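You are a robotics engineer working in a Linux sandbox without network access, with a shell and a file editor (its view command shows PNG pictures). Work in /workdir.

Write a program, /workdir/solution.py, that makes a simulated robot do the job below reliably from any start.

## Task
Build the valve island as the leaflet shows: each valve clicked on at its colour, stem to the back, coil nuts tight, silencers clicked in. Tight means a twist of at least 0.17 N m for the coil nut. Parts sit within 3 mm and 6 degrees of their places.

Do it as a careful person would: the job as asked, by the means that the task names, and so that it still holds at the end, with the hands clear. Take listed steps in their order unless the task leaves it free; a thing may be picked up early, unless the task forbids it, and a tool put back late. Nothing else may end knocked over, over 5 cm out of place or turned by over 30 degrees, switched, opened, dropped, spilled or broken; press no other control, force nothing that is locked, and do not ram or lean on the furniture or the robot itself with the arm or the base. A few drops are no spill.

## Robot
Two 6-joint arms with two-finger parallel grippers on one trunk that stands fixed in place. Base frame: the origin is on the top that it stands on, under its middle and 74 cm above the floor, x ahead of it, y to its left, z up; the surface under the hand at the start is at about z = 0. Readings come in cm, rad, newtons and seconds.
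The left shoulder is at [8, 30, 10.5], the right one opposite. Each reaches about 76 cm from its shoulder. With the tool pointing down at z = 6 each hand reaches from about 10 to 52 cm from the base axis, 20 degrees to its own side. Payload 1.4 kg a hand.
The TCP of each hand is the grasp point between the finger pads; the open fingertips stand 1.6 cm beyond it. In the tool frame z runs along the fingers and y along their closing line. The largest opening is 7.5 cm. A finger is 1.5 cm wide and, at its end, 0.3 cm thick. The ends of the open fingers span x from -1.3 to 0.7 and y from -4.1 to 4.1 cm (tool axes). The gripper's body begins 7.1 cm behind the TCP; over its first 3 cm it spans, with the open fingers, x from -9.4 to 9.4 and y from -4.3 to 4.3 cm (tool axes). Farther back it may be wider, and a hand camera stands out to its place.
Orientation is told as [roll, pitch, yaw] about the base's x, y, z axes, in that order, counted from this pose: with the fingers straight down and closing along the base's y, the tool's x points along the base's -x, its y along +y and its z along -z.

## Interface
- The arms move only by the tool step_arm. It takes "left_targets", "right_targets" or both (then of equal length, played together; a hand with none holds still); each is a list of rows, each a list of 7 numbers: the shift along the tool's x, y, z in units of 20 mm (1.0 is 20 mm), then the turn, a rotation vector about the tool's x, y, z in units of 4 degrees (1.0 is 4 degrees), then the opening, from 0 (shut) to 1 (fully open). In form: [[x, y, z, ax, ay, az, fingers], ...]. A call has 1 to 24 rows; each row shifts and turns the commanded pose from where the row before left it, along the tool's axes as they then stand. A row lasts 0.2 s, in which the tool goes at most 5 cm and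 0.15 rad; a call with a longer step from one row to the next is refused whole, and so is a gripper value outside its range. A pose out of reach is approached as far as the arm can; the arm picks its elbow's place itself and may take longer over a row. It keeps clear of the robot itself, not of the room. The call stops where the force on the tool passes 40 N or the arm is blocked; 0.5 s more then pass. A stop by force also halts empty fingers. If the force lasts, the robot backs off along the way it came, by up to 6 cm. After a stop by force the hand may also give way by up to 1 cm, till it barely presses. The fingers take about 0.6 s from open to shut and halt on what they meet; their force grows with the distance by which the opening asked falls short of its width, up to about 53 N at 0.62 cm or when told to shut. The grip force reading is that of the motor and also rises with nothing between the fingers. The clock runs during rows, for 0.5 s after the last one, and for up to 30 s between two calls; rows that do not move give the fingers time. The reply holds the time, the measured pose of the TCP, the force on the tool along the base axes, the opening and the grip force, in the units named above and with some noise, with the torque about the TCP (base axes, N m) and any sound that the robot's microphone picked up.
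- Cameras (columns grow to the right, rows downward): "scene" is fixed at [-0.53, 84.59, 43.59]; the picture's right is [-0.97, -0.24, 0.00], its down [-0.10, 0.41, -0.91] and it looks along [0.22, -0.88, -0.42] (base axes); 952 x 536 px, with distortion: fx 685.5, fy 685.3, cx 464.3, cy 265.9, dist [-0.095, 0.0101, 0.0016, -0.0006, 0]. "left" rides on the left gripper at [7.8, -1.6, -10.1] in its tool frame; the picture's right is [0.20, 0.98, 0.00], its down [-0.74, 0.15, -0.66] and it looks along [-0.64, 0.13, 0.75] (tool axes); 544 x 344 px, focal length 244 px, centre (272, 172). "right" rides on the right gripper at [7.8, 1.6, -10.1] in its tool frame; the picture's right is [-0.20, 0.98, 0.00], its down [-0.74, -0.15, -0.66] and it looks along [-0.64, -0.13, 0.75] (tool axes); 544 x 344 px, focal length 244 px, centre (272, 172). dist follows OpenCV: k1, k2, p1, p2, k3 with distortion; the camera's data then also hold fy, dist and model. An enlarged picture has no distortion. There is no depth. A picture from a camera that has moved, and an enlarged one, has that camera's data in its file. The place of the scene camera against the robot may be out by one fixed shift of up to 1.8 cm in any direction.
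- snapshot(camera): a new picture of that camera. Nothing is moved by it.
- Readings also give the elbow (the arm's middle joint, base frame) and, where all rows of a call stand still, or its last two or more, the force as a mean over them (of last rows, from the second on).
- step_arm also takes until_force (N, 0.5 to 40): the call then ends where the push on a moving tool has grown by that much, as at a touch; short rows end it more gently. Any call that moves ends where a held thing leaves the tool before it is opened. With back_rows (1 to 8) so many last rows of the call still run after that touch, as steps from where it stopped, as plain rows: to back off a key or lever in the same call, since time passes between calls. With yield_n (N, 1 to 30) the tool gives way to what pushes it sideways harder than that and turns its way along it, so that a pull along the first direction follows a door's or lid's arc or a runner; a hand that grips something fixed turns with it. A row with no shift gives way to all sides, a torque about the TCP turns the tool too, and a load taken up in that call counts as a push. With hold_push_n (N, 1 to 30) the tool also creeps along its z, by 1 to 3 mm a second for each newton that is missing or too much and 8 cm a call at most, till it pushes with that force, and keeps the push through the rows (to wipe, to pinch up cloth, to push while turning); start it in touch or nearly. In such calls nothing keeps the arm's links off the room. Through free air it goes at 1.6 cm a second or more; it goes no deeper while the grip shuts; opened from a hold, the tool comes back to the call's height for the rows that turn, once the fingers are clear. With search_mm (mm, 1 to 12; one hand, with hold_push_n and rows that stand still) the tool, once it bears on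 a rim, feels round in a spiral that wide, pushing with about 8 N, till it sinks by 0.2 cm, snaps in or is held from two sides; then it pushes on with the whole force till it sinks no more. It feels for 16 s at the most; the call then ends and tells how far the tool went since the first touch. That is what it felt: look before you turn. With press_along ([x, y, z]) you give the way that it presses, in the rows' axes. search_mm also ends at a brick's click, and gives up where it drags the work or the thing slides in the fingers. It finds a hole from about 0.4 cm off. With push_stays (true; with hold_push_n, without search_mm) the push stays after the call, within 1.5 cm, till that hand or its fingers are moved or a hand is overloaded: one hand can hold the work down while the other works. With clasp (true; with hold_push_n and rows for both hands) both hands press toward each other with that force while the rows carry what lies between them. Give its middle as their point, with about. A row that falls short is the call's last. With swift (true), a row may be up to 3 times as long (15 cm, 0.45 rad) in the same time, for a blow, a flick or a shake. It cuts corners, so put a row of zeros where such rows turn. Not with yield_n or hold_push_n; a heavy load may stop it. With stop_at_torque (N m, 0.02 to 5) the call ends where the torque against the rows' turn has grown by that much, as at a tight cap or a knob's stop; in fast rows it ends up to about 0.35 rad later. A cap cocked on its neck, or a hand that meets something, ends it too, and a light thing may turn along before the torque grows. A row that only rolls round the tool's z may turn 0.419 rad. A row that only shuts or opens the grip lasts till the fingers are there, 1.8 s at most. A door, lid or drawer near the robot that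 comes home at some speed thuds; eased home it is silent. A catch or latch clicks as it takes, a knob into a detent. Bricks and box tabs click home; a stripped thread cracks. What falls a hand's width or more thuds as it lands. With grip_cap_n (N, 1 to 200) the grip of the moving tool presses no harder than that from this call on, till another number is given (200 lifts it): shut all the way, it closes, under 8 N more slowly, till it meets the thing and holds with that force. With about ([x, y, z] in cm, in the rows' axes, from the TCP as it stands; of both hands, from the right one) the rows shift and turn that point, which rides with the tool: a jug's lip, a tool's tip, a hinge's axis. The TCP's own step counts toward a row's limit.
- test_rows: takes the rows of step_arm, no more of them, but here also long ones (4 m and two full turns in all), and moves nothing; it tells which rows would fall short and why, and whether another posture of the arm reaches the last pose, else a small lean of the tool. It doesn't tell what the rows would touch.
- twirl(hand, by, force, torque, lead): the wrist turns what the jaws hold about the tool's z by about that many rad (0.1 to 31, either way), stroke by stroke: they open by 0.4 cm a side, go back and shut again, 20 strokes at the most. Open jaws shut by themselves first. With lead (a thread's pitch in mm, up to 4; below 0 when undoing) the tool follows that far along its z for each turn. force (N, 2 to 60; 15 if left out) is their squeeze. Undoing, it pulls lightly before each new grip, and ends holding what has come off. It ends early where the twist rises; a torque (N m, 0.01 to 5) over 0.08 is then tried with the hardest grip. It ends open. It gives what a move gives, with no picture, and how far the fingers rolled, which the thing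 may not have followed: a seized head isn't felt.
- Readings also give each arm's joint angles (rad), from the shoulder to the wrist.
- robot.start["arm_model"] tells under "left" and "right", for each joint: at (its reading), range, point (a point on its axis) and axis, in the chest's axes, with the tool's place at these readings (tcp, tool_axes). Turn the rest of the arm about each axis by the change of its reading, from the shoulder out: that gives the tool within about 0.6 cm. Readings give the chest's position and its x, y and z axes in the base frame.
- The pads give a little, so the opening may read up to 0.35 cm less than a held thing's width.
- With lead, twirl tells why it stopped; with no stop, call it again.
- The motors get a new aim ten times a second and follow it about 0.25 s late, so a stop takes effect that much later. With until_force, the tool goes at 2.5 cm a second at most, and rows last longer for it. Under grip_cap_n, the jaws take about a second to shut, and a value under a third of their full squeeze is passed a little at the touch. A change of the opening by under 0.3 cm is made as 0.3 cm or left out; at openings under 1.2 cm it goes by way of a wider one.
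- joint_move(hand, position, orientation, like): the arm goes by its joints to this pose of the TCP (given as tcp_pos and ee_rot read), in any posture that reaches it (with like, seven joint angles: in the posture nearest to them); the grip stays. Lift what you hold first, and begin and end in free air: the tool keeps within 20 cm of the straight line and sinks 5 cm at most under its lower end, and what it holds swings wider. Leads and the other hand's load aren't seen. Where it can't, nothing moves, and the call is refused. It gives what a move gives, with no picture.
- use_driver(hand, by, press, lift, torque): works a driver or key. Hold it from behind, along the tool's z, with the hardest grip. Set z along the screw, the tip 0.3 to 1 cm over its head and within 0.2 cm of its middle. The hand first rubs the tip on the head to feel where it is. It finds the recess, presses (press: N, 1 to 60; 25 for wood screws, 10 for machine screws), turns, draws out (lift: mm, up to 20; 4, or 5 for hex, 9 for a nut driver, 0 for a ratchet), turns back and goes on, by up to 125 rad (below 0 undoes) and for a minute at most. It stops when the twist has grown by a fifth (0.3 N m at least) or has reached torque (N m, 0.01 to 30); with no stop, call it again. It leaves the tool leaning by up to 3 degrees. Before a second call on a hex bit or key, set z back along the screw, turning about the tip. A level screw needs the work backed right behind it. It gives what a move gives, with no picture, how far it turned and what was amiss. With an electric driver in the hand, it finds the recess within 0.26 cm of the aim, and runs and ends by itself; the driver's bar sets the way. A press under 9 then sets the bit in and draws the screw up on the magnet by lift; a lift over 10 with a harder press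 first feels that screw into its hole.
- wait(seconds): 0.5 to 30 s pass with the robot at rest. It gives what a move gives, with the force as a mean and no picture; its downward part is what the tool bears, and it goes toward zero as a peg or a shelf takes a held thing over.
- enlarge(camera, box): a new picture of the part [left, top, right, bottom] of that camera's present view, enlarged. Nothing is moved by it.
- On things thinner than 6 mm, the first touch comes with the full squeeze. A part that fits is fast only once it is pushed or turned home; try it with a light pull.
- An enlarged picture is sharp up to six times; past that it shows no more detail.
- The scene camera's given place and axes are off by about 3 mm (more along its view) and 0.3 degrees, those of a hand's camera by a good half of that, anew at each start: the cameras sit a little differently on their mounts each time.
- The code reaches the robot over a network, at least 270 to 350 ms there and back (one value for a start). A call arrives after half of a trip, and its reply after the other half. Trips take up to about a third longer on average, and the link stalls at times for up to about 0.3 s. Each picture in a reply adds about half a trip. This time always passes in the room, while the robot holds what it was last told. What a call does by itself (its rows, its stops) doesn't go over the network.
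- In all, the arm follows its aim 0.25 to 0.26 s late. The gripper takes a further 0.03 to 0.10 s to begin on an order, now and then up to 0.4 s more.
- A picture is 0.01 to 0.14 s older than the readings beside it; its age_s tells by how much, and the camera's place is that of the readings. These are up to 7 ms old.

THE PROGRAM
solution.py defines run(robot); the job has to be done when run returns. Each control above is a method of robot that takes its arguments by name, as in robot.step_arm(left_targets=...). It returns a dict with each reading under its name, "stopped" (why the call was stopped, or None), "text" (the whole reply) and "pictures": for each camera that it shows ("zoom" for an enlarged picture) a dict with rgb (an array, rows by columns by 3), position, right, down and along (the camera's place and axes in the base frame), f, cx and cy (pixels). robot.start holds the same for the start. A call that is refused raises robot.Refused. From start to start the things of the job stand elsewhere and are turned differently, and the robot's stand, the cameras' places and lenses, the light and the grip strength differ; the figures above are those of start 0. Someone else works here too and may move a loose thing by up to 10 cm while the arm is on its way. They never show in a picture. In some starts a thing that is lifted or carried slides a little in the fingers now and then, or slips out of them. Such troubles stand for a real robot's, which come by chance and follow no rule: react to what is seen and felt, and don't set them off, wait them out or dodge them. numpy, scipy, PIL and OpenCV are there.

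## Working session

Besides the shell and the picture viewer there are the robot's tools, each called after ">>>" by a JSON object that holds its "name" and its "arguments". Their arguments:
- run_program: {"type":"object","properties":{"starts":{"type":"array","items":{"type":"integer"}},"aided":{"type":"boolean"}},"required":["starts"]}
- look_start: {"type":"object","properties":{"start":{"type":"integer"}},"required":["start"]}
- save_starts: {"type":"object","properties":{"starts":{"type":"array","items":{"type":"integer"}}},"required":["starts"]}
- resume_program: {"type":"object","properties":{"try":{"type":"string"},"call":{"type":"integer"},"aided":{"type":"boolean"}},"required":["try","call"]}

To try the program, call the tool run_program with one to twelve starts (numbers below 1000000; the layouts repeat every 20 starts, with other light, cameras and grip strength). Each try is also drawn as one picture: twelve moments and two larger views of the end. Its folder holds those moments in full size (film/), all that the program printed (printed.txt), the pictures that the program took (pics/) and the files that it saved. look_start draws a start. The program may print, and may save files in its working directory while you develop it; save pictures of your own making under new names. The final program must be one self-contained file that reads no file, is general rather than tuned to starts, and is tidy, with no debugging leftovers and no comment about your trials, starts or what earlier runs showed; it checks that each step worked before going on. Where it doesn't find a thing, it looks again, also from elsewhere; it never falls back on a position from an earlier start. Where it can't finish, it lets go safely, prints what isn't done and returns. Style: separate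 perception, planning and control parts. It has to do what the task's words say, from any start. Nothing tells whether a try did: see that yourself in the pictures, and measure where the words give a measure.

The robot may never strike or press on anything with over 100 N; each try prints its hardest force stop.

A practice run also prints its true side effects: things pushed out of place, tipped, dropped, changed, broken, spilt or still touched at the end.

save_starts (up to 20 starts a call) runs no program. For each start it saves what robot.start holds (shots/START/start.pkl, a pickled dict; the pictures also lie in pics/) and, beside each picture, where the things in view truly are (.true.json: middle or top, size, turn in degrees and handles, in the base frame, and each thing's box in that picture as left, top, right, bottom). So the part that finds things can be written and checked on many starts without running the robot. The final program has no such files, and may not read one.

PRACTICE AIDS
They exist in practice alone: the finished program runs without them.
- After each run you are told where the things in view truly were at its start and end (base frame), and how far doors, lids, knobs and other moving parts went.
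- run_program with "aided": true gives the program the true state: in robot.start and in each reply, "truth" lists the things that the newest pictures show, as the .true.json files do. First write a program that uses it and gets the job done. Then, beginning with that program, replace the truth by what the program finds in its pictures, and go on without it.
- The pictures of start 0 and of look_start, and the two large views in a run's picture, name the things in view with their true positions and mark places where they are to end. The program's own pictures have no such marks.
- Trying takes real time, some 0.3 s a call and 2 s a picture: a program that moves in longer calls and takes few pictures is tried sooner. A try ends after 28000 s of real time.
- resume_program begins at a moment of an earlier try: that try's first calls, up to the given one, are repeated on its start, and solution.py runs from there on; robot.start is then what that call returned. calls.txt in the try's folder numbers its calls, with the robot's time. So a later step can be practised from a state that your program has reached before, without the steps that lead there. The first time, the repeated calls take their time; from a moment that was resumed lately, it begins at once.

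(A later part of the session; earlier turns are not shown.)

```bash
cd /workdir; grep -n "def \|^class " src/g_planning.py; sed -n '/^class Place/,/^def plan_upright/p' src/g_planning.py; for s in 102 112; do grep -n -B6 -A6 "cannot be mounted" runs/063_start$s/log.txt | cut -c1-190; done
```

```text
15:def carried(poses, points):
20:def balls(points, radius):
26:def hand_balls(hand, opening):
39:class Room:
42:    def __init__(self, scene, hand, postures, without=None):
56:    def at_points(self, points, radii=0.0):
68:    def around(self, q, opening, load=None):
83:    def _from_robot(self, q, points, radii):
92:    def clearance(self, q, opening):
95:    def joint_margin(self, tools, rise):
100:    def _raised(self, q, up, back):
107:    def _lack(self, path, opening, load):
120:    def route(self, start, end, opening, load=None):
134:    def viewpoint(self, q_now, points, distance, random, normals=None):
165:def grasps_of(kind):
185:class Place:
191:    def __init__(self, pose, rise, y=None, settled=None):
196:def rise_over(kind, pose):
201:def spots_turned(spots):
205:def tipping_places(nut, spots):
212:class Move:
215:    def __init__(self, part, hand, tool, width, place, put, cost):
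220:class Carrying:
228:    def __init__(self, scene, part, goals, slant, spots=(), width=None):
249:    def _add(self, places):
271:    def _check(self, node):
283:    def _cheapest(self, held):
306:    def _solve(self, held=None):
320:    def first_move(self):
326:    def move_of_held(self, hand):
333:    def _move(self, take, put, total):
338:def free_spots(scene, part, random, count=14):
351:def plan_move(scene, parts, goals, random, variety):
353:    def cheapest(moves):
363:def plan_held(scene, part, hand, width, goals, random):
368:def plan_lay_down(scene, part, hand, tool, random):
380:def adapted(scene, move):
390:def seat_pose(scene, kind, y, above=0.0):
394:def seat_of(scene, kind, y):
399:def nearest_tool(kind, pose, grip, near):
407:def upright_tools(pose, tip, yaws):
412:def turnable(scene, hand, tools):
420:def plan_strokes(scene, y):
430:def plan_first_stroke(scene, hand, y, tool):
437:def plan_nut_entry(scene, move):
446:def plan_upright(scene, part, tip, opening, yaw_step, turn):
460:def search_places(scene, near):
466:def manifold_views(scene, hand):
class Place:
    """Where a part may be, and how far the hand must be able to rise there.

    A seat has its y on the manifold. A part that is let go aslant settles in another pose.
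    """

    def __init__(self, pose, rise, y=None, settled=None):
        self.pose, self.rise, self.y, self.is_seat = pose, rise, y, y is not None
        self.settled = pose if settled is None else settled


def rise_over(kind, pose):
    """How far the hand must rise for its fingertips to clear a part."""
    return np.ptp(moved(pose, kind.shape.corners)[:, 2]) + 1.5


def spots_turned(spots):
    return [frame(spot, about(2, yaw)) for spot in spots for yaw in np.arange(0, FULL, 20 * DEG)]


def tipping_places(nut, spots):
    """Where an overturned nut goes next: on its rim, or from there on its foot. It tips the last bit by itself."""
    angle = QUARTER if nut.pose[2, 2] < -0.5 else 0.0
    aslant, settled = NUT.resting(X * (angle + 15 * DEG)), NUT.resting(X * angle)
    return [Place(spot @ aslant, rise_over(NUT, aslant), settled=spot @ settled) for spot in spots_turned(spots)]


class Move:
    """One carry: which hand takes which part with what tool pose and width, and where the part goes."""

    def __init__(self, part, hand, tool, width, place, put, cost):
        self.part, self.hand, self.tool, self.width = part, hand, tool, width
        self.place, self.put, self.cost = place, put, cost


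class Carrying:
    """Plans how one part gets to one of its goals, if need be by way of free spots on the table.

    A node is one hand in one grasp with the part at one place. Nodes are costed roughly in bulk, and checked
    for room only when the cheapest chain of carries uses them. The slant is a further cost on the directions of
    the tool's axes, which brings about other grasps than those that have led to trouble.
    """

    def __init__(self, scene, part, goals, slant, spots=(), width=None):
        self.scene, self.part = scene, part
        self.grasps, self.widths, self.grasp_costs = grasps_of(part.kind)
        if part.grip is not None:
            self.grasps = np.concatenate([self.grasps, inverse(part.grip)[None]])
            self.widths, self.grasp_costs = np.r_[self.widths, width], np.r_[self.grasp_costs, 1.0]
        self.rooms = {hand: Room(scene, hand, dict.fromkeys(HANDS, PARKED), part) for hand in HANDS}
        self.places, self.nodes = [], []
        self._add([Place(part.pose, rise_over(part.kind, part.pose))])
        goals = tipping_places(part, spots) if spots and part.overturned else goals
        self._add(goals)
        ways = [n for n in part.kind.steady if spots and (part.mishaps or n < part.kind.usual)]
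        for rest, period in (part.kind.rests[n] for n in ways):
            rise = rise_over(part.kind, rest)
            self._add([Place(spot @ rest, rise) for spot in (spots_turned(spots) if period else map(frame, spots))])
        self.place, self.hand, self.grasp, self.tool, self.cost = (np.concatenate(a) for a in zip(*self.nodes))
        self.key = self.hand * len(self.grasps) + self.grasp
        self.cost += (self.tool[:, :3, :3] * slant).sum((1, 2)) + np.linalg.norm(slant, axis=0).sum()
        self.final = (self.place > 0) & (self.place <= len(goals))
        self.checked = np.zeros(len(self.cost), bool)

    def _add(self, places):
        """Adds the nodes of places that differ only by a shift and a yaw."""
        first, seats, kind = len(self.places), places[0].is_seat, self.part.kind
        self.places += places
        local = (kind.alike[:, None] @ self.grasps).reshape(-1, 4, 4)
        grasp = np.tile(np.arange(len(self.grasps)), len(kind.alike))
        tools = places[0].pose @ local
        cover = hand_balls("left", 3.0)
        lowest = (tools[:, 2, :3] @ cover[:, :3].T + tools[:, 2, 3:] - cover[:, 3]).min(1)
        tilt = np.arccos(np.clip(-tools[:, 2, 2], -1, 1))
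        uneven = np.abs(tools[:, 2, 1])
        keep = (lowest > 0.04) & (uneven < (0.2 if first else 0.45)) & (tilt < (kind.seat.tilt if seats else 1.05))
        cost = (self.grasp_costs[grasp] + (1.5 if seats else 0.6) * tilt + 3 * uneven)[keep]
        tools = np.array([place.pose for place in places])[:, None] @ local[keep]
        if seats:
            cost = cost + 0.3 * (1 + tools[..., 0, 0]) + 2 * np.maximum(0, -tools[..., 2, 0] - 0.35)
        for number, hand in enumerate(HANDS):
            margin = self.rooms[hand].joint_margin(tools, places[0].rise)
            place, index = np.nonzero(margin > JOINT_MARGIN)
            self.nodes.append((first + place, np.full(len(place), number), grasp[keep][index], tools[place, index],
                               (cost + 3 * np.maximum(0, 0.25 - margin))[place, index]))

    def _check(self, node):
        hand, place = HANDS[self.hand[node]], self.places[self.place[node]]
        room, tool = self.rooms[hand], self.tool[node]
        q = self.scene.calibration.posture(hand, [tool, shifted(tool, place.rise * Z)])
        things, table, robot = room.around(q, self.widths[self.grasp[node]] + LEAST_GAP).min(1)
        if self.place[node] and not place.is_seat:
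            things = min(things, room.at_points(moved(place.pose, self.part.kind.shape.skin)).min() - 1)
        self.checked[node] = True
        self.cost[node] += np.maximum(0, (0.7 - things, 0.25 - table, 2.5 - robot)) @ (2.5, 4, 1.2)
        if things < 0.1 or robot < -1.3:
            self.cost[node] = np.inf

    def _cheapest(self, held):
        """The nodes of the cheapest chain: take, put, take, put and so on; a held part is not taken first."""
        start, interim = self.place == 0, (self.place > 0) & ~self.final
        putting = np.where(self.final, self.cost, np.inf)
        for _ in range(4):
            onward = np.full(2 * len(self.grasps), np.inf)
            np.minimum.at(onward, self.key, putting)
            taking = self.cost + onward[self.key]
            leaving = np.full(len(self.places), np.inf)
            np.minimum.at(leaving, self.place, taking)
            putting = np.where(interim, self.cost + REGRASP_COST + leaving[self.place], putting)
        choice, chain = np.where(start, taking, np.inf) if held is None else np.where(held, putting, np.inf), []
        if not np.isfinite(choice.min(initial=np.inf)):
            return np.inf, []
        total = choice.min()
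        while not (chain and self.final[chain[-1]]):
            chain.append(node := int(choice.argmin()))
            if (len(chain) + (held is not None)) % 2:
                choice = np.where(self.key == self.key[node], putting, np.inf)
            else:
                choice = np.where(self.place == self.place[node], taking, np.inf)
        return total, chain

    def _solve(self, held=None):
        """The cheapest chain that has room, with its cost; or, if that takes too long to find, the best one so far."""
        best = (np.inf, [])
        for _ in range(600):
            total, chain = self._cheapest(held)
            if self.checked[chain].all():
                return total, chain
            regrasps = total - self.cost[chain].sum()
            for node in chain:
                if not self.checked[node]:
                    self._check(node)
            best = min(best, (regrasps + self.cost[chain].sum(), chain))
        return best

    def first_move(self):
        for node in np.flatnonzero(self.place == 0):
            self._check(node)
        total, chain = self._solve()
        return self._move(*chain[:2], total) if chain else None

    def move_of_held(self, hand):
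        """Where the part goes next from the grip that a hand has on it."""
        held = self.key == (HANDS.index(hand) + 1) * len(self.grasps) - 1
        self.cost[held & self.final] += 20 * self.part.needs_regrasp
        total, chain = self._solve(held)
        return self._move(chain[0], chain[0], total) if chain else None

    def _move(self, take, put, total):
        return Move(self.part, HANDS[self.hand[take]], self.tool[take], self.widths[self.grasp[take]],
                    self.places[self.place[put]], self.tool[put], total)


def free_spots(scene, part, random, count=14):
    """Spots of bare table, well spread, where a part can be set down and taken again."""
    x, y = np.meshgrid(np.arange(11.0, 44, 1.5), scene.manifold[1, 3] + np.arange(-27.0, 27, 1.5))
    spots = np.c_[x.ravel(), y.ravel(), np.zeros(x.size)]
    room = Room(scene, HANDS[0], dict.fromkeys(HANDS, PARKED), part)
    ring = np.vstack([about(2, np.arange(8) * math.pi / 4) @ X * radius for radius in (1.5, 4)]) + Z * 0.5
    spots = spots[room.at_points((spots[:, None] + ring).reshape(-1, 3)).reshape(len(spots), -1).min(1) > 1.5]
    chosen = list(spots[random.permutation(len(spots))[:1]])
    while 0 < len(chosen) < min(count, len(spots)):
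        chosen.append(spots[np.linalg.norm(spots[:, None] - chosen, axis=2).min(1).argmax()])
    return chosen


def plan_move(scene, parts, goals, random, variety):
    """The first carry of the cheapest way to bring one of the parts to one of the goals, or None."""
    def cheapest(moves):
        return min(filter(None, moves), key=lambda move: move.cost, default=None)

    slant = random.normal(0, 0.15, (3, 3)) * variety
    direct = cheapest(Carrying(scene, part, goals, slant).first_move() for part in parts)
    if direct and direct.cost < REGRASP_COST + 2:
        return direct
    return cheapest(Carrying(scene, part, goals, slant, free_spots(scene, part, random)).first_move() for part in parts)


def plan_held(scene, part, hand, width, goals, random):
    """The carry for a part that is in a hand already, or None."""
    return Carrying(scene, part, goals, np.zeros((3, 3)), free_spots(scene, part, random), width).move_of_held(hand)


def plan_lay_down(scene, part, hand, tool, random):
    """A carry that lays a held part on the nearest bare table just as it hangs, or None."""
    room, pose = Room(scene, hand, dict.fromkeys(HANDS, PARKED)), tool @ part.grip
    lowest = min(moved(pose, part.kind.shape.corners)[:, 2].min(), tool[2, 3] - FINGER_TIP)
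    for shift in sorted(free_spots(scene, part, random, 40) - np.r_[pose[:2, 3], lowest], key=np.linalg.norm):
        put = shifted(tool, shift)
        q = scene.calibration.posture(hand, put)
        if room.joint_margin(put, 4) > 0 and room.around(q[None], FULL_OPENING)[::2].min() > 0:
            return Move(part, hand, tool, None, Place(shifted(pose, shift), rise_over(part.kind, pose)), put, 0)
    return None


def adapted(scene, move):
    """A move with its end made to suit the grip that the hand truly has, or None if it then lacks room."""
    put = nearest_tool(move.part.kind, move.place.pose, move.part.grip, move.put)
    room = Room(scene, move.hand, dict.fromkeys(HANDS, PARKED))
    clearances = room.around(scene.calibration.posture(move.hand, put)[None], move.width + LEAST_GAP)[:, 0]
    if room.joint_margin(put, move.place.rise) < JOINT_MARGIN / 3 or (clearances < (-0.1, -0.35, -1.5)).any():
        return None
    return Move(move.part, move.hand, move.tool, move.width, move.place, put, move.cost)


def seat_pose(scene, kind, y, above=0.0):
    return scene.manifold @ kind.seated(y, above)


def seat_of(scene, kind, y):
    """Where a part is let go at a station or port; the place's rise takes it just clear of what it goes over."""
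    return Place(seat_pose(scene, kind, y, kind.seat.drop), kind.seat.entry - kind.seat.drop + 1.0, y)


def nearest_tool(kind, pose, grip, near):
    """The tool pose that has a held part at a pose: of those that are alike, the nearest to another."""
    if kind.round:
        R = (inverse(pose) @ near @ grip)[:3, :3]
        return pose @ turned(Z * math.atan2(R[1, 0] - R[0, 1], R[0, 0] + R[1, 1])) @ inverse(grip)
    return min(pose @ kind.alike @ inverse(grip), key=lambda tool: separation(tool, near)[1])


def upright_tools(pose, tip, yaws):
    """Tool poses that point down along a pose's z, with the fingertips at a height above its origin."""
    return np.array([pose @ frame(Z * (tip + FINGER_TIP), about(2, yaw) @ TOOL_DOWN) for yaw in yaws])


def turnable(scene, hand, tools):
    """Which tool poses a hand can take, leaning by no more than a grip on a nut allows."""
    calibration, chain = scene.calibration, scene.calibration.chains[hand]
    q = calibration.leaning_posture(hand, tools)
    upright = (calibration.tool(hand, q)[:, :3, 2] * tools[:, :3, 2]).sum(1) > math.cos(3.5 * DEG)
    return upright & (calibration.margin(hand, q) > 0.02) & (np.abs(q[:, 5]) < chain.limits[5, 1] - 0.12)


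def plan_strokes(scene, y):
    """The hand for the nut at a station (the nearer one is steadier) and the clockwise yaws of its longest stroke."""
    seat, yaws, choices = seat_pose(scene, NUT, y), np.arange(FULL, -FULL, -STROKE_STEP), []
    for hand, chain in scene.calibration.chains.items():
        runs, count = ndimage.label(turnable(scene, hand, upright_tools(seat, NUT_GRIP, yaws)))
        stroke = max((yaws[runs == n + 1] for n in range(count)), key=len, default=yaws[:0])
        choices.append((min(len(stroke), 40) - 0.5 * np.linalg.norm(seat[:3, 3] - chain.base), hand, stroke))
    return max(choices, key=lambda choice: choice[0])[1:]


def plan_first_stroke(scene, hand, y, tool):
    """Tool poses that turn a held nut clockwise about its stem, by up to half a turn."""
    seat = seat_pose(scene, NUT, y)
    tools = seat @ np.array([turned(-Z * angle) for angle in np.arange(0, HALF, STROKE_STEP)]) @ inverse(seat) @ tool
    return tools[:max(1, np.cumprod(turnable(scene, hand, tools)).sum())]


def plan_nut_entry(scene, move):
    """The tool's pose for putting a held nut on: with room for a first stroke, and a view from the front or back."""
    seat, room = move.place.pose, Room(scene, move.hand, dict.fromkeys(HANDS, PARKED))
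    tools = seat @ NUT.alike @ inverse(seat) @ move.put
    strokes = np.array([len(plan_first_stroke(scene, move.hand, move.place.y, tool)) for tool in tools]) * STROKE_STEP
    worth = np.minimum(strokes, 1.6) + np.abs(tools[:, 0, 0]) - 0.2 * tools[:, 0, 0]
    return tools[np.argmax(worth + 40 * np.minimum(room.joint_margin(tools, move.place.rise), JOINT_MARGIN))]


def plan_upright(scene, part, tip, opening, yaw_step, turn):
232-[1541 c700 p117]   grip q 0.85 share 0.96 [-0.   -0.    0.   -0.05 -0.33 -0.  ]
233-[1541 c700 p117]   started 54 [-0.15 -0.24  0.17] TRUTH [30.2, 12.7, 9.5] yaw -114.0 tilt 179 err [-0.02  0.11  0.12]
234-[1552 c703 p117] TROUBLE a coil nut finds no thread, so it must be upside down
235-[1552 c703 p117] STATE t703
236-[1553 c705 p118]   grip q 0.82 share 0.96 [-0.    0.01  0.01  0.1  -0.19  0.  ]
237-[1558 c708 p119]   grip q 0.84 share 0.96 [-0.01  0.    0.01  0.09 -0.2   0.  ]
238:[1567 c713 p119] TROUBLE the coil nut cannot be mounted from its grip
239-[1567 c713 p119] STATE t713
240-[1574 c717 p120] find coil nut [39.51 13.05  0.  ] 1 0
241-[1587 c721 p121] leaning 0.82 0.82 [ 0.59 -0.28  0.18]
242-[1587 c721 p121] take coil nut left shift [ 0.02  0.   -0.  ] tilt 1 open 4.4 sag -0.06 q 0.82  -> 0.0
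243-[1596 c727 p121]   at grasp [ 0.15 -0.11 -0.14] width 2.26 2.4 51.5
244-[1599 c729 p122]   grip q 0.85 share 0.96 [ 0.12  0.02 -0.14 -0.3  -0.51 -0.  ]
196-[1232 c629 p107]   grip q 0.85 share 0.96 [-0.03  0.03  0.04  0.53 -0.57 -0.01]
197-[1232 c629 p107]   started 31 [ 0.12 -0.07  0.02] TRUTH [30.2, -8.0, 9.5] yaw 27.0 tilt 178 err [ 0.21 -0.21 -0.03]
198-[1239 c631 p107] TROUBLE a coil nut finds no thread, so it must be upside down
199-[1239 c631 p107] STATE t631
200-[1240 c633 p108]   grip q 0.81 share 0.97 [ 0.01 -0.03 -0.01 -0.24  0.33  0.  ]
201-[1244 c636 p109]   grip q 0.83 share 0.97 [-0.01 -0.    0.02 -0.07 -0.17  0.  ]
202:[1252 c641 p109] TROUBLE the coil nut cannot be mounted from its grip
203-[1252 c641 p109] STATE t641
204-[1259 c645 p110] find coil nut [ 39.51 -11.34   0.  ] 1 0
205-[1276 c650 p111] leaning 0.79 0.80 [-0.72 -0.01  0.31]
206-[1276 c650 p111] take coil nut right shift [-0.1  -0.03 -0.  ] tilt 1 open 4.4 sag -0.14 q 0.79 TRUTH [39.2, -11.3, 0.7] yaw 112.0 tilt 180 err [ 0.02 -0.28 -0.04] -> -5.8
207-[1285 c657 p111]   at grasp [-0.06 -0.14 -0.35] width 2.24 2.4 52.8
208-[1287 c659 p112]   grip q 0.87 share 0.96 [ 0.09 -0.   -0.27  0.34 -0.41  0.  ]
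--
213-[1311 c672 p115]   grip q 0.80 share 0.96 [-0.01  0.    0.01  0.1  -0.51 -0.  ]
214-[1311 c672 p115]   started 31 [ 0.07 -0.09  0.02] TRUTH [30.2, -8.0, 9.5] yaw 120.0 tilt 178 err [ 0.16 -0.22 -0.03]
215-[1318 c674 p115] TROUBLE a coil nut finds no thread, so it must be upside down
216-[1318 c674 p115] STATE t674
217-[1319 c676 p116]   grip q 0.85 share 0.96 [ 0.01 -0.01 -0.01 -0.13 -0.01 -0.  ]
218-[1323 c679 p117]   grip q 0.85 share 0.96 [-0.01 -0.    0.02 -0.01 -0.18 -0.  ]
219:[1332 c684 p117] TROUBLE the coil nut cannot be mounted from its grip
220-[1332 c684 p117] STATE t684
221-[1338 c688 p118] find coil nut [ 39.5  -11.33   0.  ] 1 0
222-[1364 c696 p119] take coil nut left shift [ 0.01 -0.09 -0.  ] tilt 0 open 4.4 sag -0.16 q 0.86  -> 5.8
223-[1371 c701 p119]   at grasp [-0.06 -0.09  0.04] width 2.13 2.4 52.8
224-[1373 c703 p120]   grip q 0.93 share 0.94 [ 0.08  0.   -0.    0.11  0.33  0.  ]
225-[1380 c706 p121]   grip q 0.92 share 0.94 [-0.01  0.01  0.    0.09  0.19 -0.  ]
```

```bash
cd /workdir; cat src/b_models.py; grep -n "UPSIDE_DOWN\|steady" -r src | cut -c1-160; cat dev/sub.py; cat dev/n10.py
```

```text
# ======================================================================================
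# Models of the things. Each has its origin at the middle of its foot, z up and x to the back.
# ======================================================================================

COLOURS = ("red", "yellow", "blue")
STATIONS = (5.8, 0.0, -5.8)
PORTS = (10.85, -10.85)
DECK = 2.6
PIN_PITCH, PIN_HEIGHT = 2.1, 1.2
GASKET_HEIGHT = 0.4
VALVE_HEIGHT, STEM_X, STEM_TOP = 3.0, 1.0, 6.7
VALVE_TOP = DECK + GASKET_HEIGHT + VALVE_HEIGHT
COIL_HEIGHT, NUT_HEIGHT = 2.8, 1.3
SPIGOT, SILENCER_HEIGHT = 1.4, 5.0
POSTS, POST_TOP = (6.0, 0.0, -6.0), 1.4
SOCKETS, SOCKET_FLOOR = (-12.0, -17.0), 0.4
LEAFLET_SLOPE = 1.9
FINGER_TIP, PAD, FULL_OPENING, SHUT = 1.6, 0.9 * Z, 7.5, 0.4


def manifold_shape(colours):
    solids = [box("metal", (-3.6, 3.6), (-12.4, 12.4), (0, DECK)),
              box("metal", (-1.6, 1.6), (-14.4, 14.4), (0, 0.4), weight=0),
              cylinder("any", (-3.6, PORTS[0], 1.5), 0.8, 2.0, -X, weight=0)]
    solids += [cylinder("steel", (0, y, 0.4), 0.6, 0.6, weight=0) for y in (13.5, -13.5)]
    marks = [disc("any", (0, y, DECK), 0.65) for y in PORTS]
    for y, colour in zip(STATIONS, colours):
        solids += [cylinder("steel", (x, y, DECK), 0.25, PIN_HEIGHT, weight=0) for x in (-PIN_PITCH, PIN_PITCH)]
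        marks += [disc("any", (x, y, DECK), 0.3) for x in (-1, 0, 1)]
        marks += [box(colour, (-3.61, -3.0), (y - 1.5, y + 1.5), (1.1, DECK + 0.01))]
    return Shape(solids, marks)


def valve_shape(colour):
    solids = [box(colour, (-2.8, 2.8), (-1.6, 1.6), (1.0, VALVE_HEIGHT), bevel=0.05),
              box("metal", (-2.8, 2.8), (-1.6, 1.6), (0, 1.0), bevel=0.05),
              cylinder("steel", (STEM_X, 0, VALVE_HEIGHT), 0.45, 2.7, rims=()),
              cylinder("steel", (STEM_X, 0, STEM_TOP - 1), 0.4, 1, rims=(0.97,))]
    for y in (0.8, -0.8):
        solids += [cylinder("any", (-2.0, y, VALVE_HEIGHT), 0.48, 0.35, weight=0),
                   cylinder("any", (-2.0, y, VALVE_HEIGHT + 0.35), 0.42, 0.43, side="black", rims=(1,))]
    return Shape(solids)


def finger_outline(width):
    """The ends of both fingers in the tool's frame, just as the hand's camera sees them."""
    pad = [(0.59, 0, 1.47), (-0.62, 0, 1.47), (-3.81, 0, -2.8), (0.62, 0, -3.8)]
    back = [(0.59, 0.28, 1.47), (0.6, 0.76, -1.24), (0.62, 1.81, -3.8)]
    tip = np.array([pad[0], pad[1], back[0], back[1], (0.6, 0, -1.24), (-2.6, 0, -1.24)])
    blade = np.array([pad[1], pad[2], back[1], back[2], pad[3], (0.6, 0, -1.24)])
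    return Shape([polytope("finger", (corners + Y * width / 2) * (1, sign, 1), lines) for sign in (1, -1)
                  for corners, lines in ((tip, [(0, 1), (0, 2), (2, 3)]), (blade, [(0, 1), (2, 3)]))])


def finger_shape(sign):
    """The room that a finger takes up in the tool's frame, with its pad at y = 0."""
    tip = [(x, sign * y, z) for x, y, z in (
        (0.6, 0, 1.6), (0.6, 0.25, 1.6), (-0.7, 0, 1.6), (-0.7, 0.25, 1.6),
        (0.65, 0, -0.7), (0.65, 0.75, -0.7), (-2.7, 0, -0.7), (-2.7, 0.75, -0.7))]
    blade = tip[4:] + [(x, sign * y, z) for x, y, z in (
        (0.7, 0.3, -6.0), (0.7, 2.3, -6.0), (-5.6, 0.3, -4.0), (-5.6, 1.7, -4.0), (-6, 0.3, -6.0), (-6, 2.3, -6.0))]
    root = [(x, sign * y, z) for y in (0.3, 2.3) for x, z in (
        (0.7, -6.0), (0.7, -7.2), (-5.6, -4.0), (-9.4, -5.6), (-9.4, -7.2))]
    return Shape([polytope("finger", corners) for corners in (tip, blade, root)])


TABLE = Shape([box("mat", (-30, 90), (-120, 120), (-5, 0), weight=0)])
TRUNK = Shape([cylinder("any", (0, 0, 0), 5.2, 7), cylinder("any", (0, 0, 0), 3.7, 60, unit(Z - 0.25 * X))])
ARM_BASE = Shape([box("any", (-3.5, 3.5), (-10.3, 10.3), (0, 8.3))])
RACK = Shape([box("white", (-2.4, 2.4), (-9.5, 9.5), (0, 0.6)), box("white", (-2.4, 2.4), (-19.5, -9.5), (0, 1.8))]
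             + [box("white", (-1.8, 1.8), (y - 0.8, y + 0.8), (0.6, POST_TOP), weight=0) for y in POSTS],
             [disc("any", (0, y, 1.8), 0.6) for y in SOCKETS])
FINGERS = {sign: finger_shape(sign) for sign in (1, -1)}
PALM = Shape([box("finger", (-9.4, 0.8), (-4.3, 4.3), (-9.4, -6.4)),
              box("finger", (-9.3, -7.0), (-2.0, 2.0), (-11.4, -9.4)),
              cylinder("finger", (-4.4, 0, -21), 3.0, 11.6)])


def hand_bodies(tool, width):
    return [(PALM, tool)] + [(FINGERS[s], tool @ frame(Y * s * width / 2)) for s in (1, -1)]


def spins(count):
    return np.array([turned(Z * 2 * math.pi * k / count) for k in range(count)])


# Where a part belongs on the manifold: x and z; how far above that it first meets its guides, is safely on them,
# and is meant to be let go; the most that the tool may lean; and the push in N that takes it home.
Seat = collections.namedtuple("Seat", "x z entry caught drop tilt push")

# Where a part can be gripped: point, closing axis, width, how far the fingertips may pass the point, how far they
# may be off to a side, and what it costs to choose this.
Pinch = collections.namedtuple("Pinch", "point axis width depths aside cost")


class Kind:
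    """A sort of part.

    ways: the turns after which it can rest, each with the yaw after which it looks the same again
    usual: how many of these ways occur unless it has fallen
    steady: the numbers of the ways in which it may be set down
    alike: the turns about its own z that change nothing
    stored: its height above the table where the rack holds it
    """

    def __init__(self, name, colour, shape, ways, usual, steady, alike, pinches, seat, stored=None):
        self.name, self.colour, self.shape, self.stored = name, colour, shape, stored
        self.usual, self.steady = usual, steady
        self.alike, self.pinches, self.seat = spins(alike), pinches, seat
        self.round = alike > 4
        self.body = shape.solids[0].middle
        self.rests = [(self.resting(turn), period) for turn, period in ways]

    def seated(self, y, above=0.0):
        """Its pose on the manifold at a station or port."""
        return frame((self.seat.x, y, self.seat.z + above))

    def resting(self, turn):
        """Its pose after a turn, with its lowest corner on the table and its middle over the origin."""
        R = rotation(turn)
        return frame(np.r_[-(R @ self.body)[:2], -(self.shape.corners @ R.T)[:, 2].min()], R)


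FULL, HALF, QUARTER, UPRIGHT = 2 * math.pi, math.pi, math.pi / 2, np.zeros(3)
TIPS = (UPRIGHT, X * QUARTER, -X * QUARTER, Y * QUARTER, -Y * QUARTER, X * HALF)
GASKET = Kind("gasket", "black",
              Shape([box("black", (-2.8, 2.8), (-1.5, 1.5), (0, GASKET_HEIGHT))],
                    [disc("any", (x, 0, GASKET_HEIGHT), 0.3, weight=0.3) for x in (-PIN_PITCH, -1, 0, 1, PIN_PITCH)]),
              [(UPRIGHT, HALF), (X * QUARTER, HALF)], 1, [0], 2,
              [Pinch((0, 0, 0.2), Y, 3.0, (0.1, 0.3, 0.5), 0, 0), Pinch((0, 0, 0.2), X, 5.6, (0.1, 0.3, 0.5), 0, 2.5)],
              Seat(0, DECK, PIN_HEIGHT, 0.95, 0.9, 0.45, 0), stored=POST_TOP)
VALVES = {colour: Kind(colour + " valve", colour, valve_shape(colour),
                       [(tip, FULL) for tip in TIPS[:5]], 3, range(5), 1,
                       [Pinch((0, 0, 1.6), Y, 3.2, (0.6, 1.1), 0, 0),
                        Pinch((0, 0, 1.5), X, 5.6, (0.2, 0.6, 1.1), 0.7, 0.3)],
                       Seat(0, DECK + GASKET_HEIGHT, PIN_HEIGHT - GASKET_HEIGHT, 0.55, 0, 0.3, 33))
          for colour in COLOURS}
COIL = Kind("coil", "black",
            Shape([box("black plastic", (-1.4, 1.4), (-1.4, 1.4), (0, COIL_HEIGHT))],
                  [disc("hole", (0, 0, COIL_HEIGHT), 0.56, weight=0.4), disc("hole", (0, 0, 0), 0.56, -Z, weight=0.4),
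                   box("any", (-1.41, 1.41), (-1.1, 1.1), (0.95, 1.85), weight=0),
                   box("any", (-1.1, 1.1), (-1.41, 1.41), (0.95, 1.85), weight=0)]),
            [(tip, QUARTER) for tip in TIPS], 1, range(6), 1,
            [Pinch((0, 0, 1.4), axis, 2.8, (0.3, 0.9), 0.6, 0) for axis in (X, Y)],
            Seat(STEM_X, VALVE_TOP, STEM_TOP - VALVE_HEIGHT, 0.8, 0, 0.3, 0))
CUBE = np.array([frame(COIL.body) @ turned(tip) @ spin @ frame(-COIL.body) for tip in TIPS for spin in spins(4)])
CUBE_FLIPPED = 20
NUT = Kind("coil nut", "brass",
           Shape([cylinder("bare brass", (0, 0, 0.1), 1.22, NUT_HEIGHT - 0.2, Z, [0], side="knurl", reversible=True),
                  cylinder("bare brass", (0, 0, 0), 1.125, NUT_HEIGHT, Z, [1], side="polished brass", reversible=True)],
                 [disc("any", (0, 0, NUT_HEIGHT), 0.48), disc("any", (0, 0, 0), 0.48, -Z)]),
           [(UPRIGHT, 0), (X * QUARTER, HALF), (X * HALF, 0)], 1, range(3), 24,
           [Pinch((0, 0, 0.65), Y, 2.4, (-0.15, 0.1, 0.35), 0, 0)],
           Seat(STEM_X, VALVE_TOP + COIL_HEIGHT, STEM_TOP - VALVE_HEIGHT - COIL_HEIGHT, 0.8, 0, 0.15, 22))
UPSIDE_DOWN = 2
SILENCER = Kind("silencer", "orange",
                Shape([cylinder("sinter", (0, 0, SPIGOT + 0.57), 0.9, SILENCER_HEIGHT - SPIGOT - 0.77),
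                       cylinder("sinter", (0, 0, SILENCER_HEIGHT - 0.2), 0.7, 0.199, rims=(1,), weight=0.5),
                       cylinder("black", (0, 0, SPIGOT), 0.95, 0.57, rims=(0,)),
                       cylinder("black", (0, 0, 0), 0.5, SPIGOT)]),
                [(UPRIGHT, 0), (Y * QUARTER, FULL), (Y * HALF, 0)], 2, [1, 2], 36,
                [Pinch((0, 0, 3.5), Y, 1.8, (0.5, 1.1), 0, 0), Pinch((0, 0, 2.5), Z, 5.0, (0.2, 0.6), 0.4, 0.3)],
                Seat(0, DECK - SPIGOT, SPIGOT, 0.7, 0, 0.95, 33), stored=SOCKET_FLOOR)
NEEDED = {GASKET: 3, **{kind: 1 for kind in VALVES.values()}, COIL: 3, NUT: 3, SILENCER: 2}
src/e_scene.py:269:            ways -= {(UPSIDE_DOWN, level) for level in levels}
src/g_planning.py:239:        ways = [n for n in part.kind.steady if spots and (part.mishaps or n < part.kind.usual)]
src/b_models.py:103:    steady: the numbers of the ways in which it may be set down
src/b_models.py:108:    def __init__(self, name, colour, shape, ways, usual, steady, alike, pinches, seat, stored=None):
src/b_models.py:110:        self.usual, self.steady = usual, steady
src/b_models.py:157:UPSIDE_DOWN = 2
def sub(p,a,b):
    p='/workdir/src/'+p;s=open(p).read();assert s.count(a)>=1,(p,a);open(p,'w').write(s.replace(a,b))
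def span(p,a,z,b):
    """replace from marker a up to (not including) marker z"""
    p='/workdir/src/'+p;s=open(p).read();i=s.index(a);j=len(s) if z is None else s.index(z,i+1);open(p,'w').write(s[:i]+b+s[j:])
from st import *
orig=Carrying._cheapest;cnt=[0]
def ch(self,held):
    cnt[0]+=1;r=orig(self,held)
    if cnt[0] in (1,30,100,300,600): print('   ',cnt[0],r[0],len(r[1]))
    return r
Carrying._cheapest=ch
for run,name in (('062_start102','t635'),('062_start102','t681'),('062_start102','t725')):
    w=state(run,name);p=w.held;cnt[0]=0;t=time.time()
    c=Carrying(w.scene,p,[],np.zeros((3,3)),free_spots(w.scene,p,w.random),2.3)
    m=c.move_of_held(w.arm.hand);print(len(c.cost),cnt,m and m.cost,time.time()-t)
```

```bash
cd /workdir; sed -n 140,370p src/e_scene.py
```

```text
            grip = frame(PAD, about(1, swung * DEG)) @ frame(-PAD) @ part.grip
            lever = adjoint(inverse(grip))
            doubt = lever @ spread((shift, 0.12, shift), np.array([turn, swing, turn]) * DEG) @ lever.T
            return fit_part(shot, part.kind.shape, shot.tool @ grip, doubt, others)

        def worth(fit):
            """A fit counts for less if it explains less of the picture than the best so far."""
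            return fit.quality * min(1, fit.area / (best.area + 1)) ** 3

        others = self.surroundings(shot, part)
        best = fitted(0, 0.15, 1.5, 0.8)
        for starts, ranges, gain in (([0], (0.4, 7, 1.5), 0.04), ([0], (0.9, 16, 3), 0.04),
                                     ([20, -20, 40, -40, 60, -60], (0.6, 9, 2), 0.08)):
            if ranges[0] < 0.5 or best.quality < 0.74:
                fit = max((fitted(swung, *ranges) for swung in starts), key=worth)
                best = fit if worth(fit) > best.quality + gain else best
        log("  grip", "q %.2f share %.2f" % (best.quality, best.share), to_step(inverse(shot.tool) @ best.pose @ inverse(part.grip)) * (1, 1, 1, 57, 57, 57))  #dev
        show(shot, best, part.kind.name)  #dev
        return inverse(shot.tool) @ best.pose if best.quality > FAIR_PART else part.grip

    def fit_slid(self, shot, part):
        """The pose in the tool's frame of a part that has slid down in the fingers and hangs by some other piece."""
        others = self.surroundings(shot, part)
        starts = [shifted(shot.tool @ part.grip, -drop * Z) for drop in range(4)]
        fit = max((fit_leaning(shot, part.kind, start, others) for start in starts), key=lambda fit: fit.quality)
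        show(shot, fit, part.kind.name)  #dev
        log("  slid", "q %.2f" % fit.quality, truth_of(part, fit.pose))  #dev
        return inverse(shot.tool) @ (fit.pose if fit.quality > FAIR_PART else shifted(shot.tool @ part.grip, -1.5 * Z))

    def fit_seated(self, shot, part):
        """Fits a part that has been let go at a seat: on its guides, unless it fits clearly better off them."""
        def fitted(turn, doubt):
            return fit_part(shot, part.kind.shape, seat @ frame(0.2 * Z, about(2, turn * DEG)), doubt, others)

        seat, others = self.manifold @ part.kind.seated(part.seat), self.surroundings(shot, part)
        on_guides = spread((0.04, 0.04, 0.35), (DEG, DEG, 3 * DEG))
        guided, loose = fitted(0, on_guides), fitted(0, spread((0.4, 0.4, 0.5), 7 * DEG))
        if part.kind is COIL and guided.quality < 0.65:
            spun = max((fitted(turn, on_guides) for turn in range(-40, 41, 10) if turn), key=lambda fit: fit.quality)
            guided = spun if spun.quality > guided.quality + 0.1 else guided
        fit = loose if loose.quality > guided.quality + 0.06 else guided
        show(shot, fit, part.kind.name)  #dev
        log("  off seat", part.kind.name, "q %.2f %.2f share %.2f" % (guided.quality, loose.quality, fit.share), to_step(inverse(seat) @ fit.pose) * (1, 1, 1, 57, 57, 57), truth_of(part, fit.pose))  #dev
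        fit.quality *= fit.share > 0.3
        return fit

    def off_seat(self, shot, part, fit):
        """Takes in a fit of a part at a seat. Returns the part's step from the seat."""
        if part.kind is COIL:
            part.pose = min(fit.pose @ CUBE, key=lambda pose: separation(pose, part.pose)[1])
            part.weigh_label(shot, self.surroundings(shot, part))
        else:
            part.pose = fit.pose
        return self.step_from_seat(part)

    def step_from_seat(self, part):
        step = to_step(inverse(self.manifold @ part.kind.seated(part.seat)) @ part.pose)
        return step * (1, 1, 1, 1, 1, not part.kind.round)

    def sight_fingers(self, shot):
        """Fits the hand's own open fingers, and learns from that how its camera sits. Tells whether they were seen."""
        lever = adjoint(self.calibration.mount(shot.hand))
        doubt = lever @ spread((0.25, 0.25, 0.5), 0.5 * DEG) @ lever.T
        fit = fit_model(shot.view, shot.camera, finger_outline(shot.width), shot.tool, doubt, [])
        show(shot, fit, "fingers")  #dev
        log("fingers", shot.hand, "q %.2f" % fit.quality, to_step(inverse(shot.tool) @ fit.pose) * (1, 1, 1, 57, 57, 57))  #dev
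        if fit.quality > GOOD_FINGERS:
            self.calibration.learn_mount(shot.hand, inverse(shot.camera) @ fit.pose, fit.covariance)
        return fit.quality > GOOD_FINGERS

    def find_manifold(self, shots):
        """Looks for the manifold by its tabs and takes in the best sight of it."""
        lever = adjoint(frame((-3.4, 0, DECK)))
        doubt, sights = lever @ spread((0.3, 0.3, 0.8), (4 * DEG, 4 * DEG, 2 * DEG)) @ lever.T, []
        for shot in shots:
            others = shot.hand_bodies() + [(TABLE, np.eye(4))]
            for pose, order in manifold_guesses(shot):
                if self.colours in (None, order):
                    fit = fit_model(shot.view, shot.camera, manifold_shape(order), pose, doubt, others)
                    if fit.quality > GOOD_MANIFOLD and fit.count > 100:
                        sights.append((fit.quality * math.sqrt(fit.count), fit, shot, order))
        if not sights:
            return False
        _, fit, shot, order = max(sights, key=lambda sight: sight[0])
        if self.colours is None:
            self.colours, self.manifold_shape = order, manifold_shape(order)
            self.calibration.state[:3] = *fit.pose[:2, 3], math.atan2(fit.pose[1, 0], fit.pose[0, 0])
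        self._learn(shot, fit)
        return True

    def sight_manifold(self, shot):
        """Fits the manifold where it is expected, and learns from that where the camera is."""
        doubt = 6 * self.calibration.doubt(shot.hand, shot.q)
        island, members = self.manifold_shape, [self.manifold_shape]
        for part in self.parts:
            if part.firm and part.kind in VALVES.values():
                island = island.joined(part.kind.shape, part.kind.seated(part.seat))
                members.append(part.kind.shape)
        others = [body for body in self.surroundings(shot) if body[0] not in members]
        fit = fit_model(shot.view, shot.camera, island, self.manifold, doubt, others)
        show(shot, fit)  #dev
        if fit.quality > GOOD_MANIFOLD and fit.count > 80:
            self._learn(shot, fit)
        return shot.sighted is not None

    def _learn(self, shot, fit):
        seen, before = inverse(shot.camera) @ fit.pose, self.manifold
        self.calibration.learn(shot.hand, shot.q, seen, fit.covariance)
        shot.sighted = self.calibration.blend(shot.hand, shot.q, seen, fit.covariance)
        for part in self.parts:
            if part.firm:
                part.pose = self.manifold @ inverse(before) @ part.pose

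    def _ways(self, kind, shot, place, fallen):
        """The ways in which a part that is seen at a place may rest, each with the height of what carries it.

        A nut looks the same upside down, so it is taken to be upright until it is tried.
        """
        at_rack = kind is GASKET if self.rack is None else self._off_rack(place) < 2.5
        levels = {0.0}
        if fallen:
            firm = [(p.kind.shape, p.pose) for p in self.parts if p.mounted] + self.fixtures()
            for height, offset in itertools.product((1.5, 3.5, 7), (0 * X, X, -X, Y, -Y)):
                depth = cast(firm, shot.on_level(shot.pixels(place), height)[0] + offset + 10 * Z, -Z[None])[0][0]
                levels |= {round(height + 10 - depth, 1)} if 9.5 < depth < 12.5 else set()
        ways = {(n, level) for n in range(len(kind.rests) if fallen else kind.usual) for level in levels}
        if kind is SILENCER or (kind is GASKET and at_rack):
            ways.discard((0, 0.0))
        if kind is NUT:
            ways -= {(UPSIDE_DOWN, level) for level in levels}
        if at_rack and kind.stored:
            ways.add((0, kind.stored))
        return sorted(ways)

    def _judge(self, kind, pose, shots):
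        """Fits a guess in the first shot and checks it in the two others that show it best."""
        def fitted(shot, start, shift, yaw):
            return fit_part(shot, kind.shape, start, resting_doubt(start, shift, yaw), self.surroundings(shot))

        fits = [fitted(shots[0], pose, 0.25, 7 * DEG)]
        pose, middle = fits[0].pose, moved(fits[0].pose, kind.body)
        if fits[0].quality < 0.7 * GOOD_PART or fits[0].share < 0.5:
            return 0.0, pose
        corners = moved(pose, kind.shape.solids[0].corners)
        showing = [s for s in shots[1:] if s.sees(corners).mean() > 0.8]
        showing.sort(key=lambda s: np.linalg.norm(s.camera[:3, 3] - middle))
        fits += [fit for fit in (fitted(s, pose, 0.2, 4 * DEG) for s in showing[:2]) if fit.share > 0.6]
        places = np.array([moved(fit.pose, kind.body) for fit in fits])
        qualities = np.array([fit.quality for fit in fits])
        mean = np.average(places, axis=0, weights=qualities ** 2 + 1e-9)
        scatter = np.linalg.norm(places - mean, axis=1).mean()
        return (qualities.mean() + qualities.max()) / 2 - 0.3 * max(0, scatter - 0.12), shifted(pose, mean - middle)

    def identify(self, kinds, place, shots, fallen):
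        """The part that best explains a patch of colour in the first shot, or None."""
        others, found = self.surroundings(shots[0])[:-1], []
        for kind in kinds:
            for pose, way in resting_guesses(shots[0], kind, place, self._ways(kind, shots[0], place, fallen), others):
                quality, pose = self._judge(kind, pose, shots)
                if kind is not NUT or shows_nut(shots[0], pose):
                    found.append(Part(kind, pose, quality - (way >= kind.usual) * (0.12 if kind is NUT else 0.04)))
        best = max(found, key=lambda part: part.quality, default=None)
        return best if best and best.quality > GOOD_PART else None

    def search(self, shots, wanted=tuple(NEEDED), near=None, fallen=False):
        """Looks in shots for the wanted parts that are missing: in the work zone, or round a place."""
        hidden = [shot.covered(self.surroundings(shot), but=("mat", "white", "deck", "mirror")) for shot in shots]
        for colour in dict.fromkeys(kind.colour for kind in wanted if self.missing(kind) > 0):
            kinds = [kind for kind in NEEDED if kind.colour == colour]
            seeds = [(shot, place) for shot, mask in zip(shots, hidden) for look in LOOKS.get(colour, [colour])
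                     for place in patches(shot, look, mask) if self._may_lie_at(place, near)]
            seeds.sort(key=lambda seed: np.linalg.norm(seed[0].camera[:3, 3] - seed[1]))
            found, refused = [], []
            for shot, place in seeds:
                ray = unit(place - shot.camera[:3, 3])[None]
                if (np.isfinite(cast([(p.kind.shape, p.pose) for p in found], shot.camera[:3, 3], ray)[0][0])
                        or sum(np.linalg.norm(place - other) < 2 for other in refused) >= 4):
                    continue
                part = self.identify(kinds, place, [shot] + [s for s in shots if s is not shot], fallen)
                if part and self._has_room(part):
                    found.append(part)
                else:
                    refused.append(place)
            for part in sorted(found, key=lambda p: -p.quality):
                if self.missing(part.kind) > 0 and self._has_room(part):
                    part.mishaps = int(fallen)
                    self.parts.append(part)
                    for shot in shots if part.kind is COIL else ():
                        part.weigh_label(shot, self.surroundings(shot, part))

    def _has_room(self, part):
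        """Whether the core of a part that was found lies outside all known things."""
        body, corners = part.kind.body, part.kind.shape.solids[0].corners
        core = moved(part.pose, np.vstack([body, (body + corners) / 2]))
        return all(shape.distance(moved(inverse(pose), core)).min() > -0.05 for shape, pose in self.bodies())

    def _may_lie_at(self, place, near):
        """Whether one of the job's parts may be at a place: in the work zone, or where the mat has been bare."""
        x, y, _ = moved(inverse(self.manifold), place)
        ours = (abs(y) < WORK_ZONE and x < 29) or self.clutter.distance(place[None])[0] > 0.5
        return ours and np.linalg.norm(place[:2]) > 5 and (near is None or np.linalg.norm(place - near) < 16)

    def _find_rack(self, shots):
        """Fits the rack under the gaskets that it holds, and drops those that it turns out not to hold."""
        sights, raised = [], [p for p in self.loose(GASKET) if p.pose[2, 3] > 1]
        for gasket, post in itertools.product(raised, POSTS):
            pose = frame(gasket.pose[:3, 3] * (1, 1, 0), self.manifold[:3, :3]) @ frame(-Y * post)
            for shot in sorted(shots, key=lambda s: -s.sees(moved(pose, RACK.skin[::10])).mean())[:2]:
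                doubt = resting_doubt(pose, 0.3, 2 * DEG)
                fit = fit_model(shot.view, shot.camera, RACK, pose, doubt, self.surroundings(shot))
                sights.append((fit.quality * math.sqrt(fit.count), fit.quality, fit.pose))
        _, quality, pose = max(sights, key=lambda sight: sight[0], default=(0, 0, None))
        if quality > 0.45:
            self.rack = pose
            self.parts = [p for p in self.parts if p not in raised or self._off_rack(p.middle) < 0.7]

    def _off_rack(self, place):
        return RACK.distance(moved(inverse(self.rack), place[None]))[0]

    def take_stock(self, shots):
        """Finds the rack and the parts in shots of the whole table, and notes what else stands on it."""
        self.search(shots, [GASKET])
        self._find_rack(shots)
        for _ in range(2):
            self.search(shots)
        self.carve(shots)

    def carve(self, shots):
        for shot in shots:
            held = [(p.kind.shape, shot.tool @ p.grip) for p in self.parts if p.grip is not None]
            self.clutter.carve(shot, self.bodies(), held)
```

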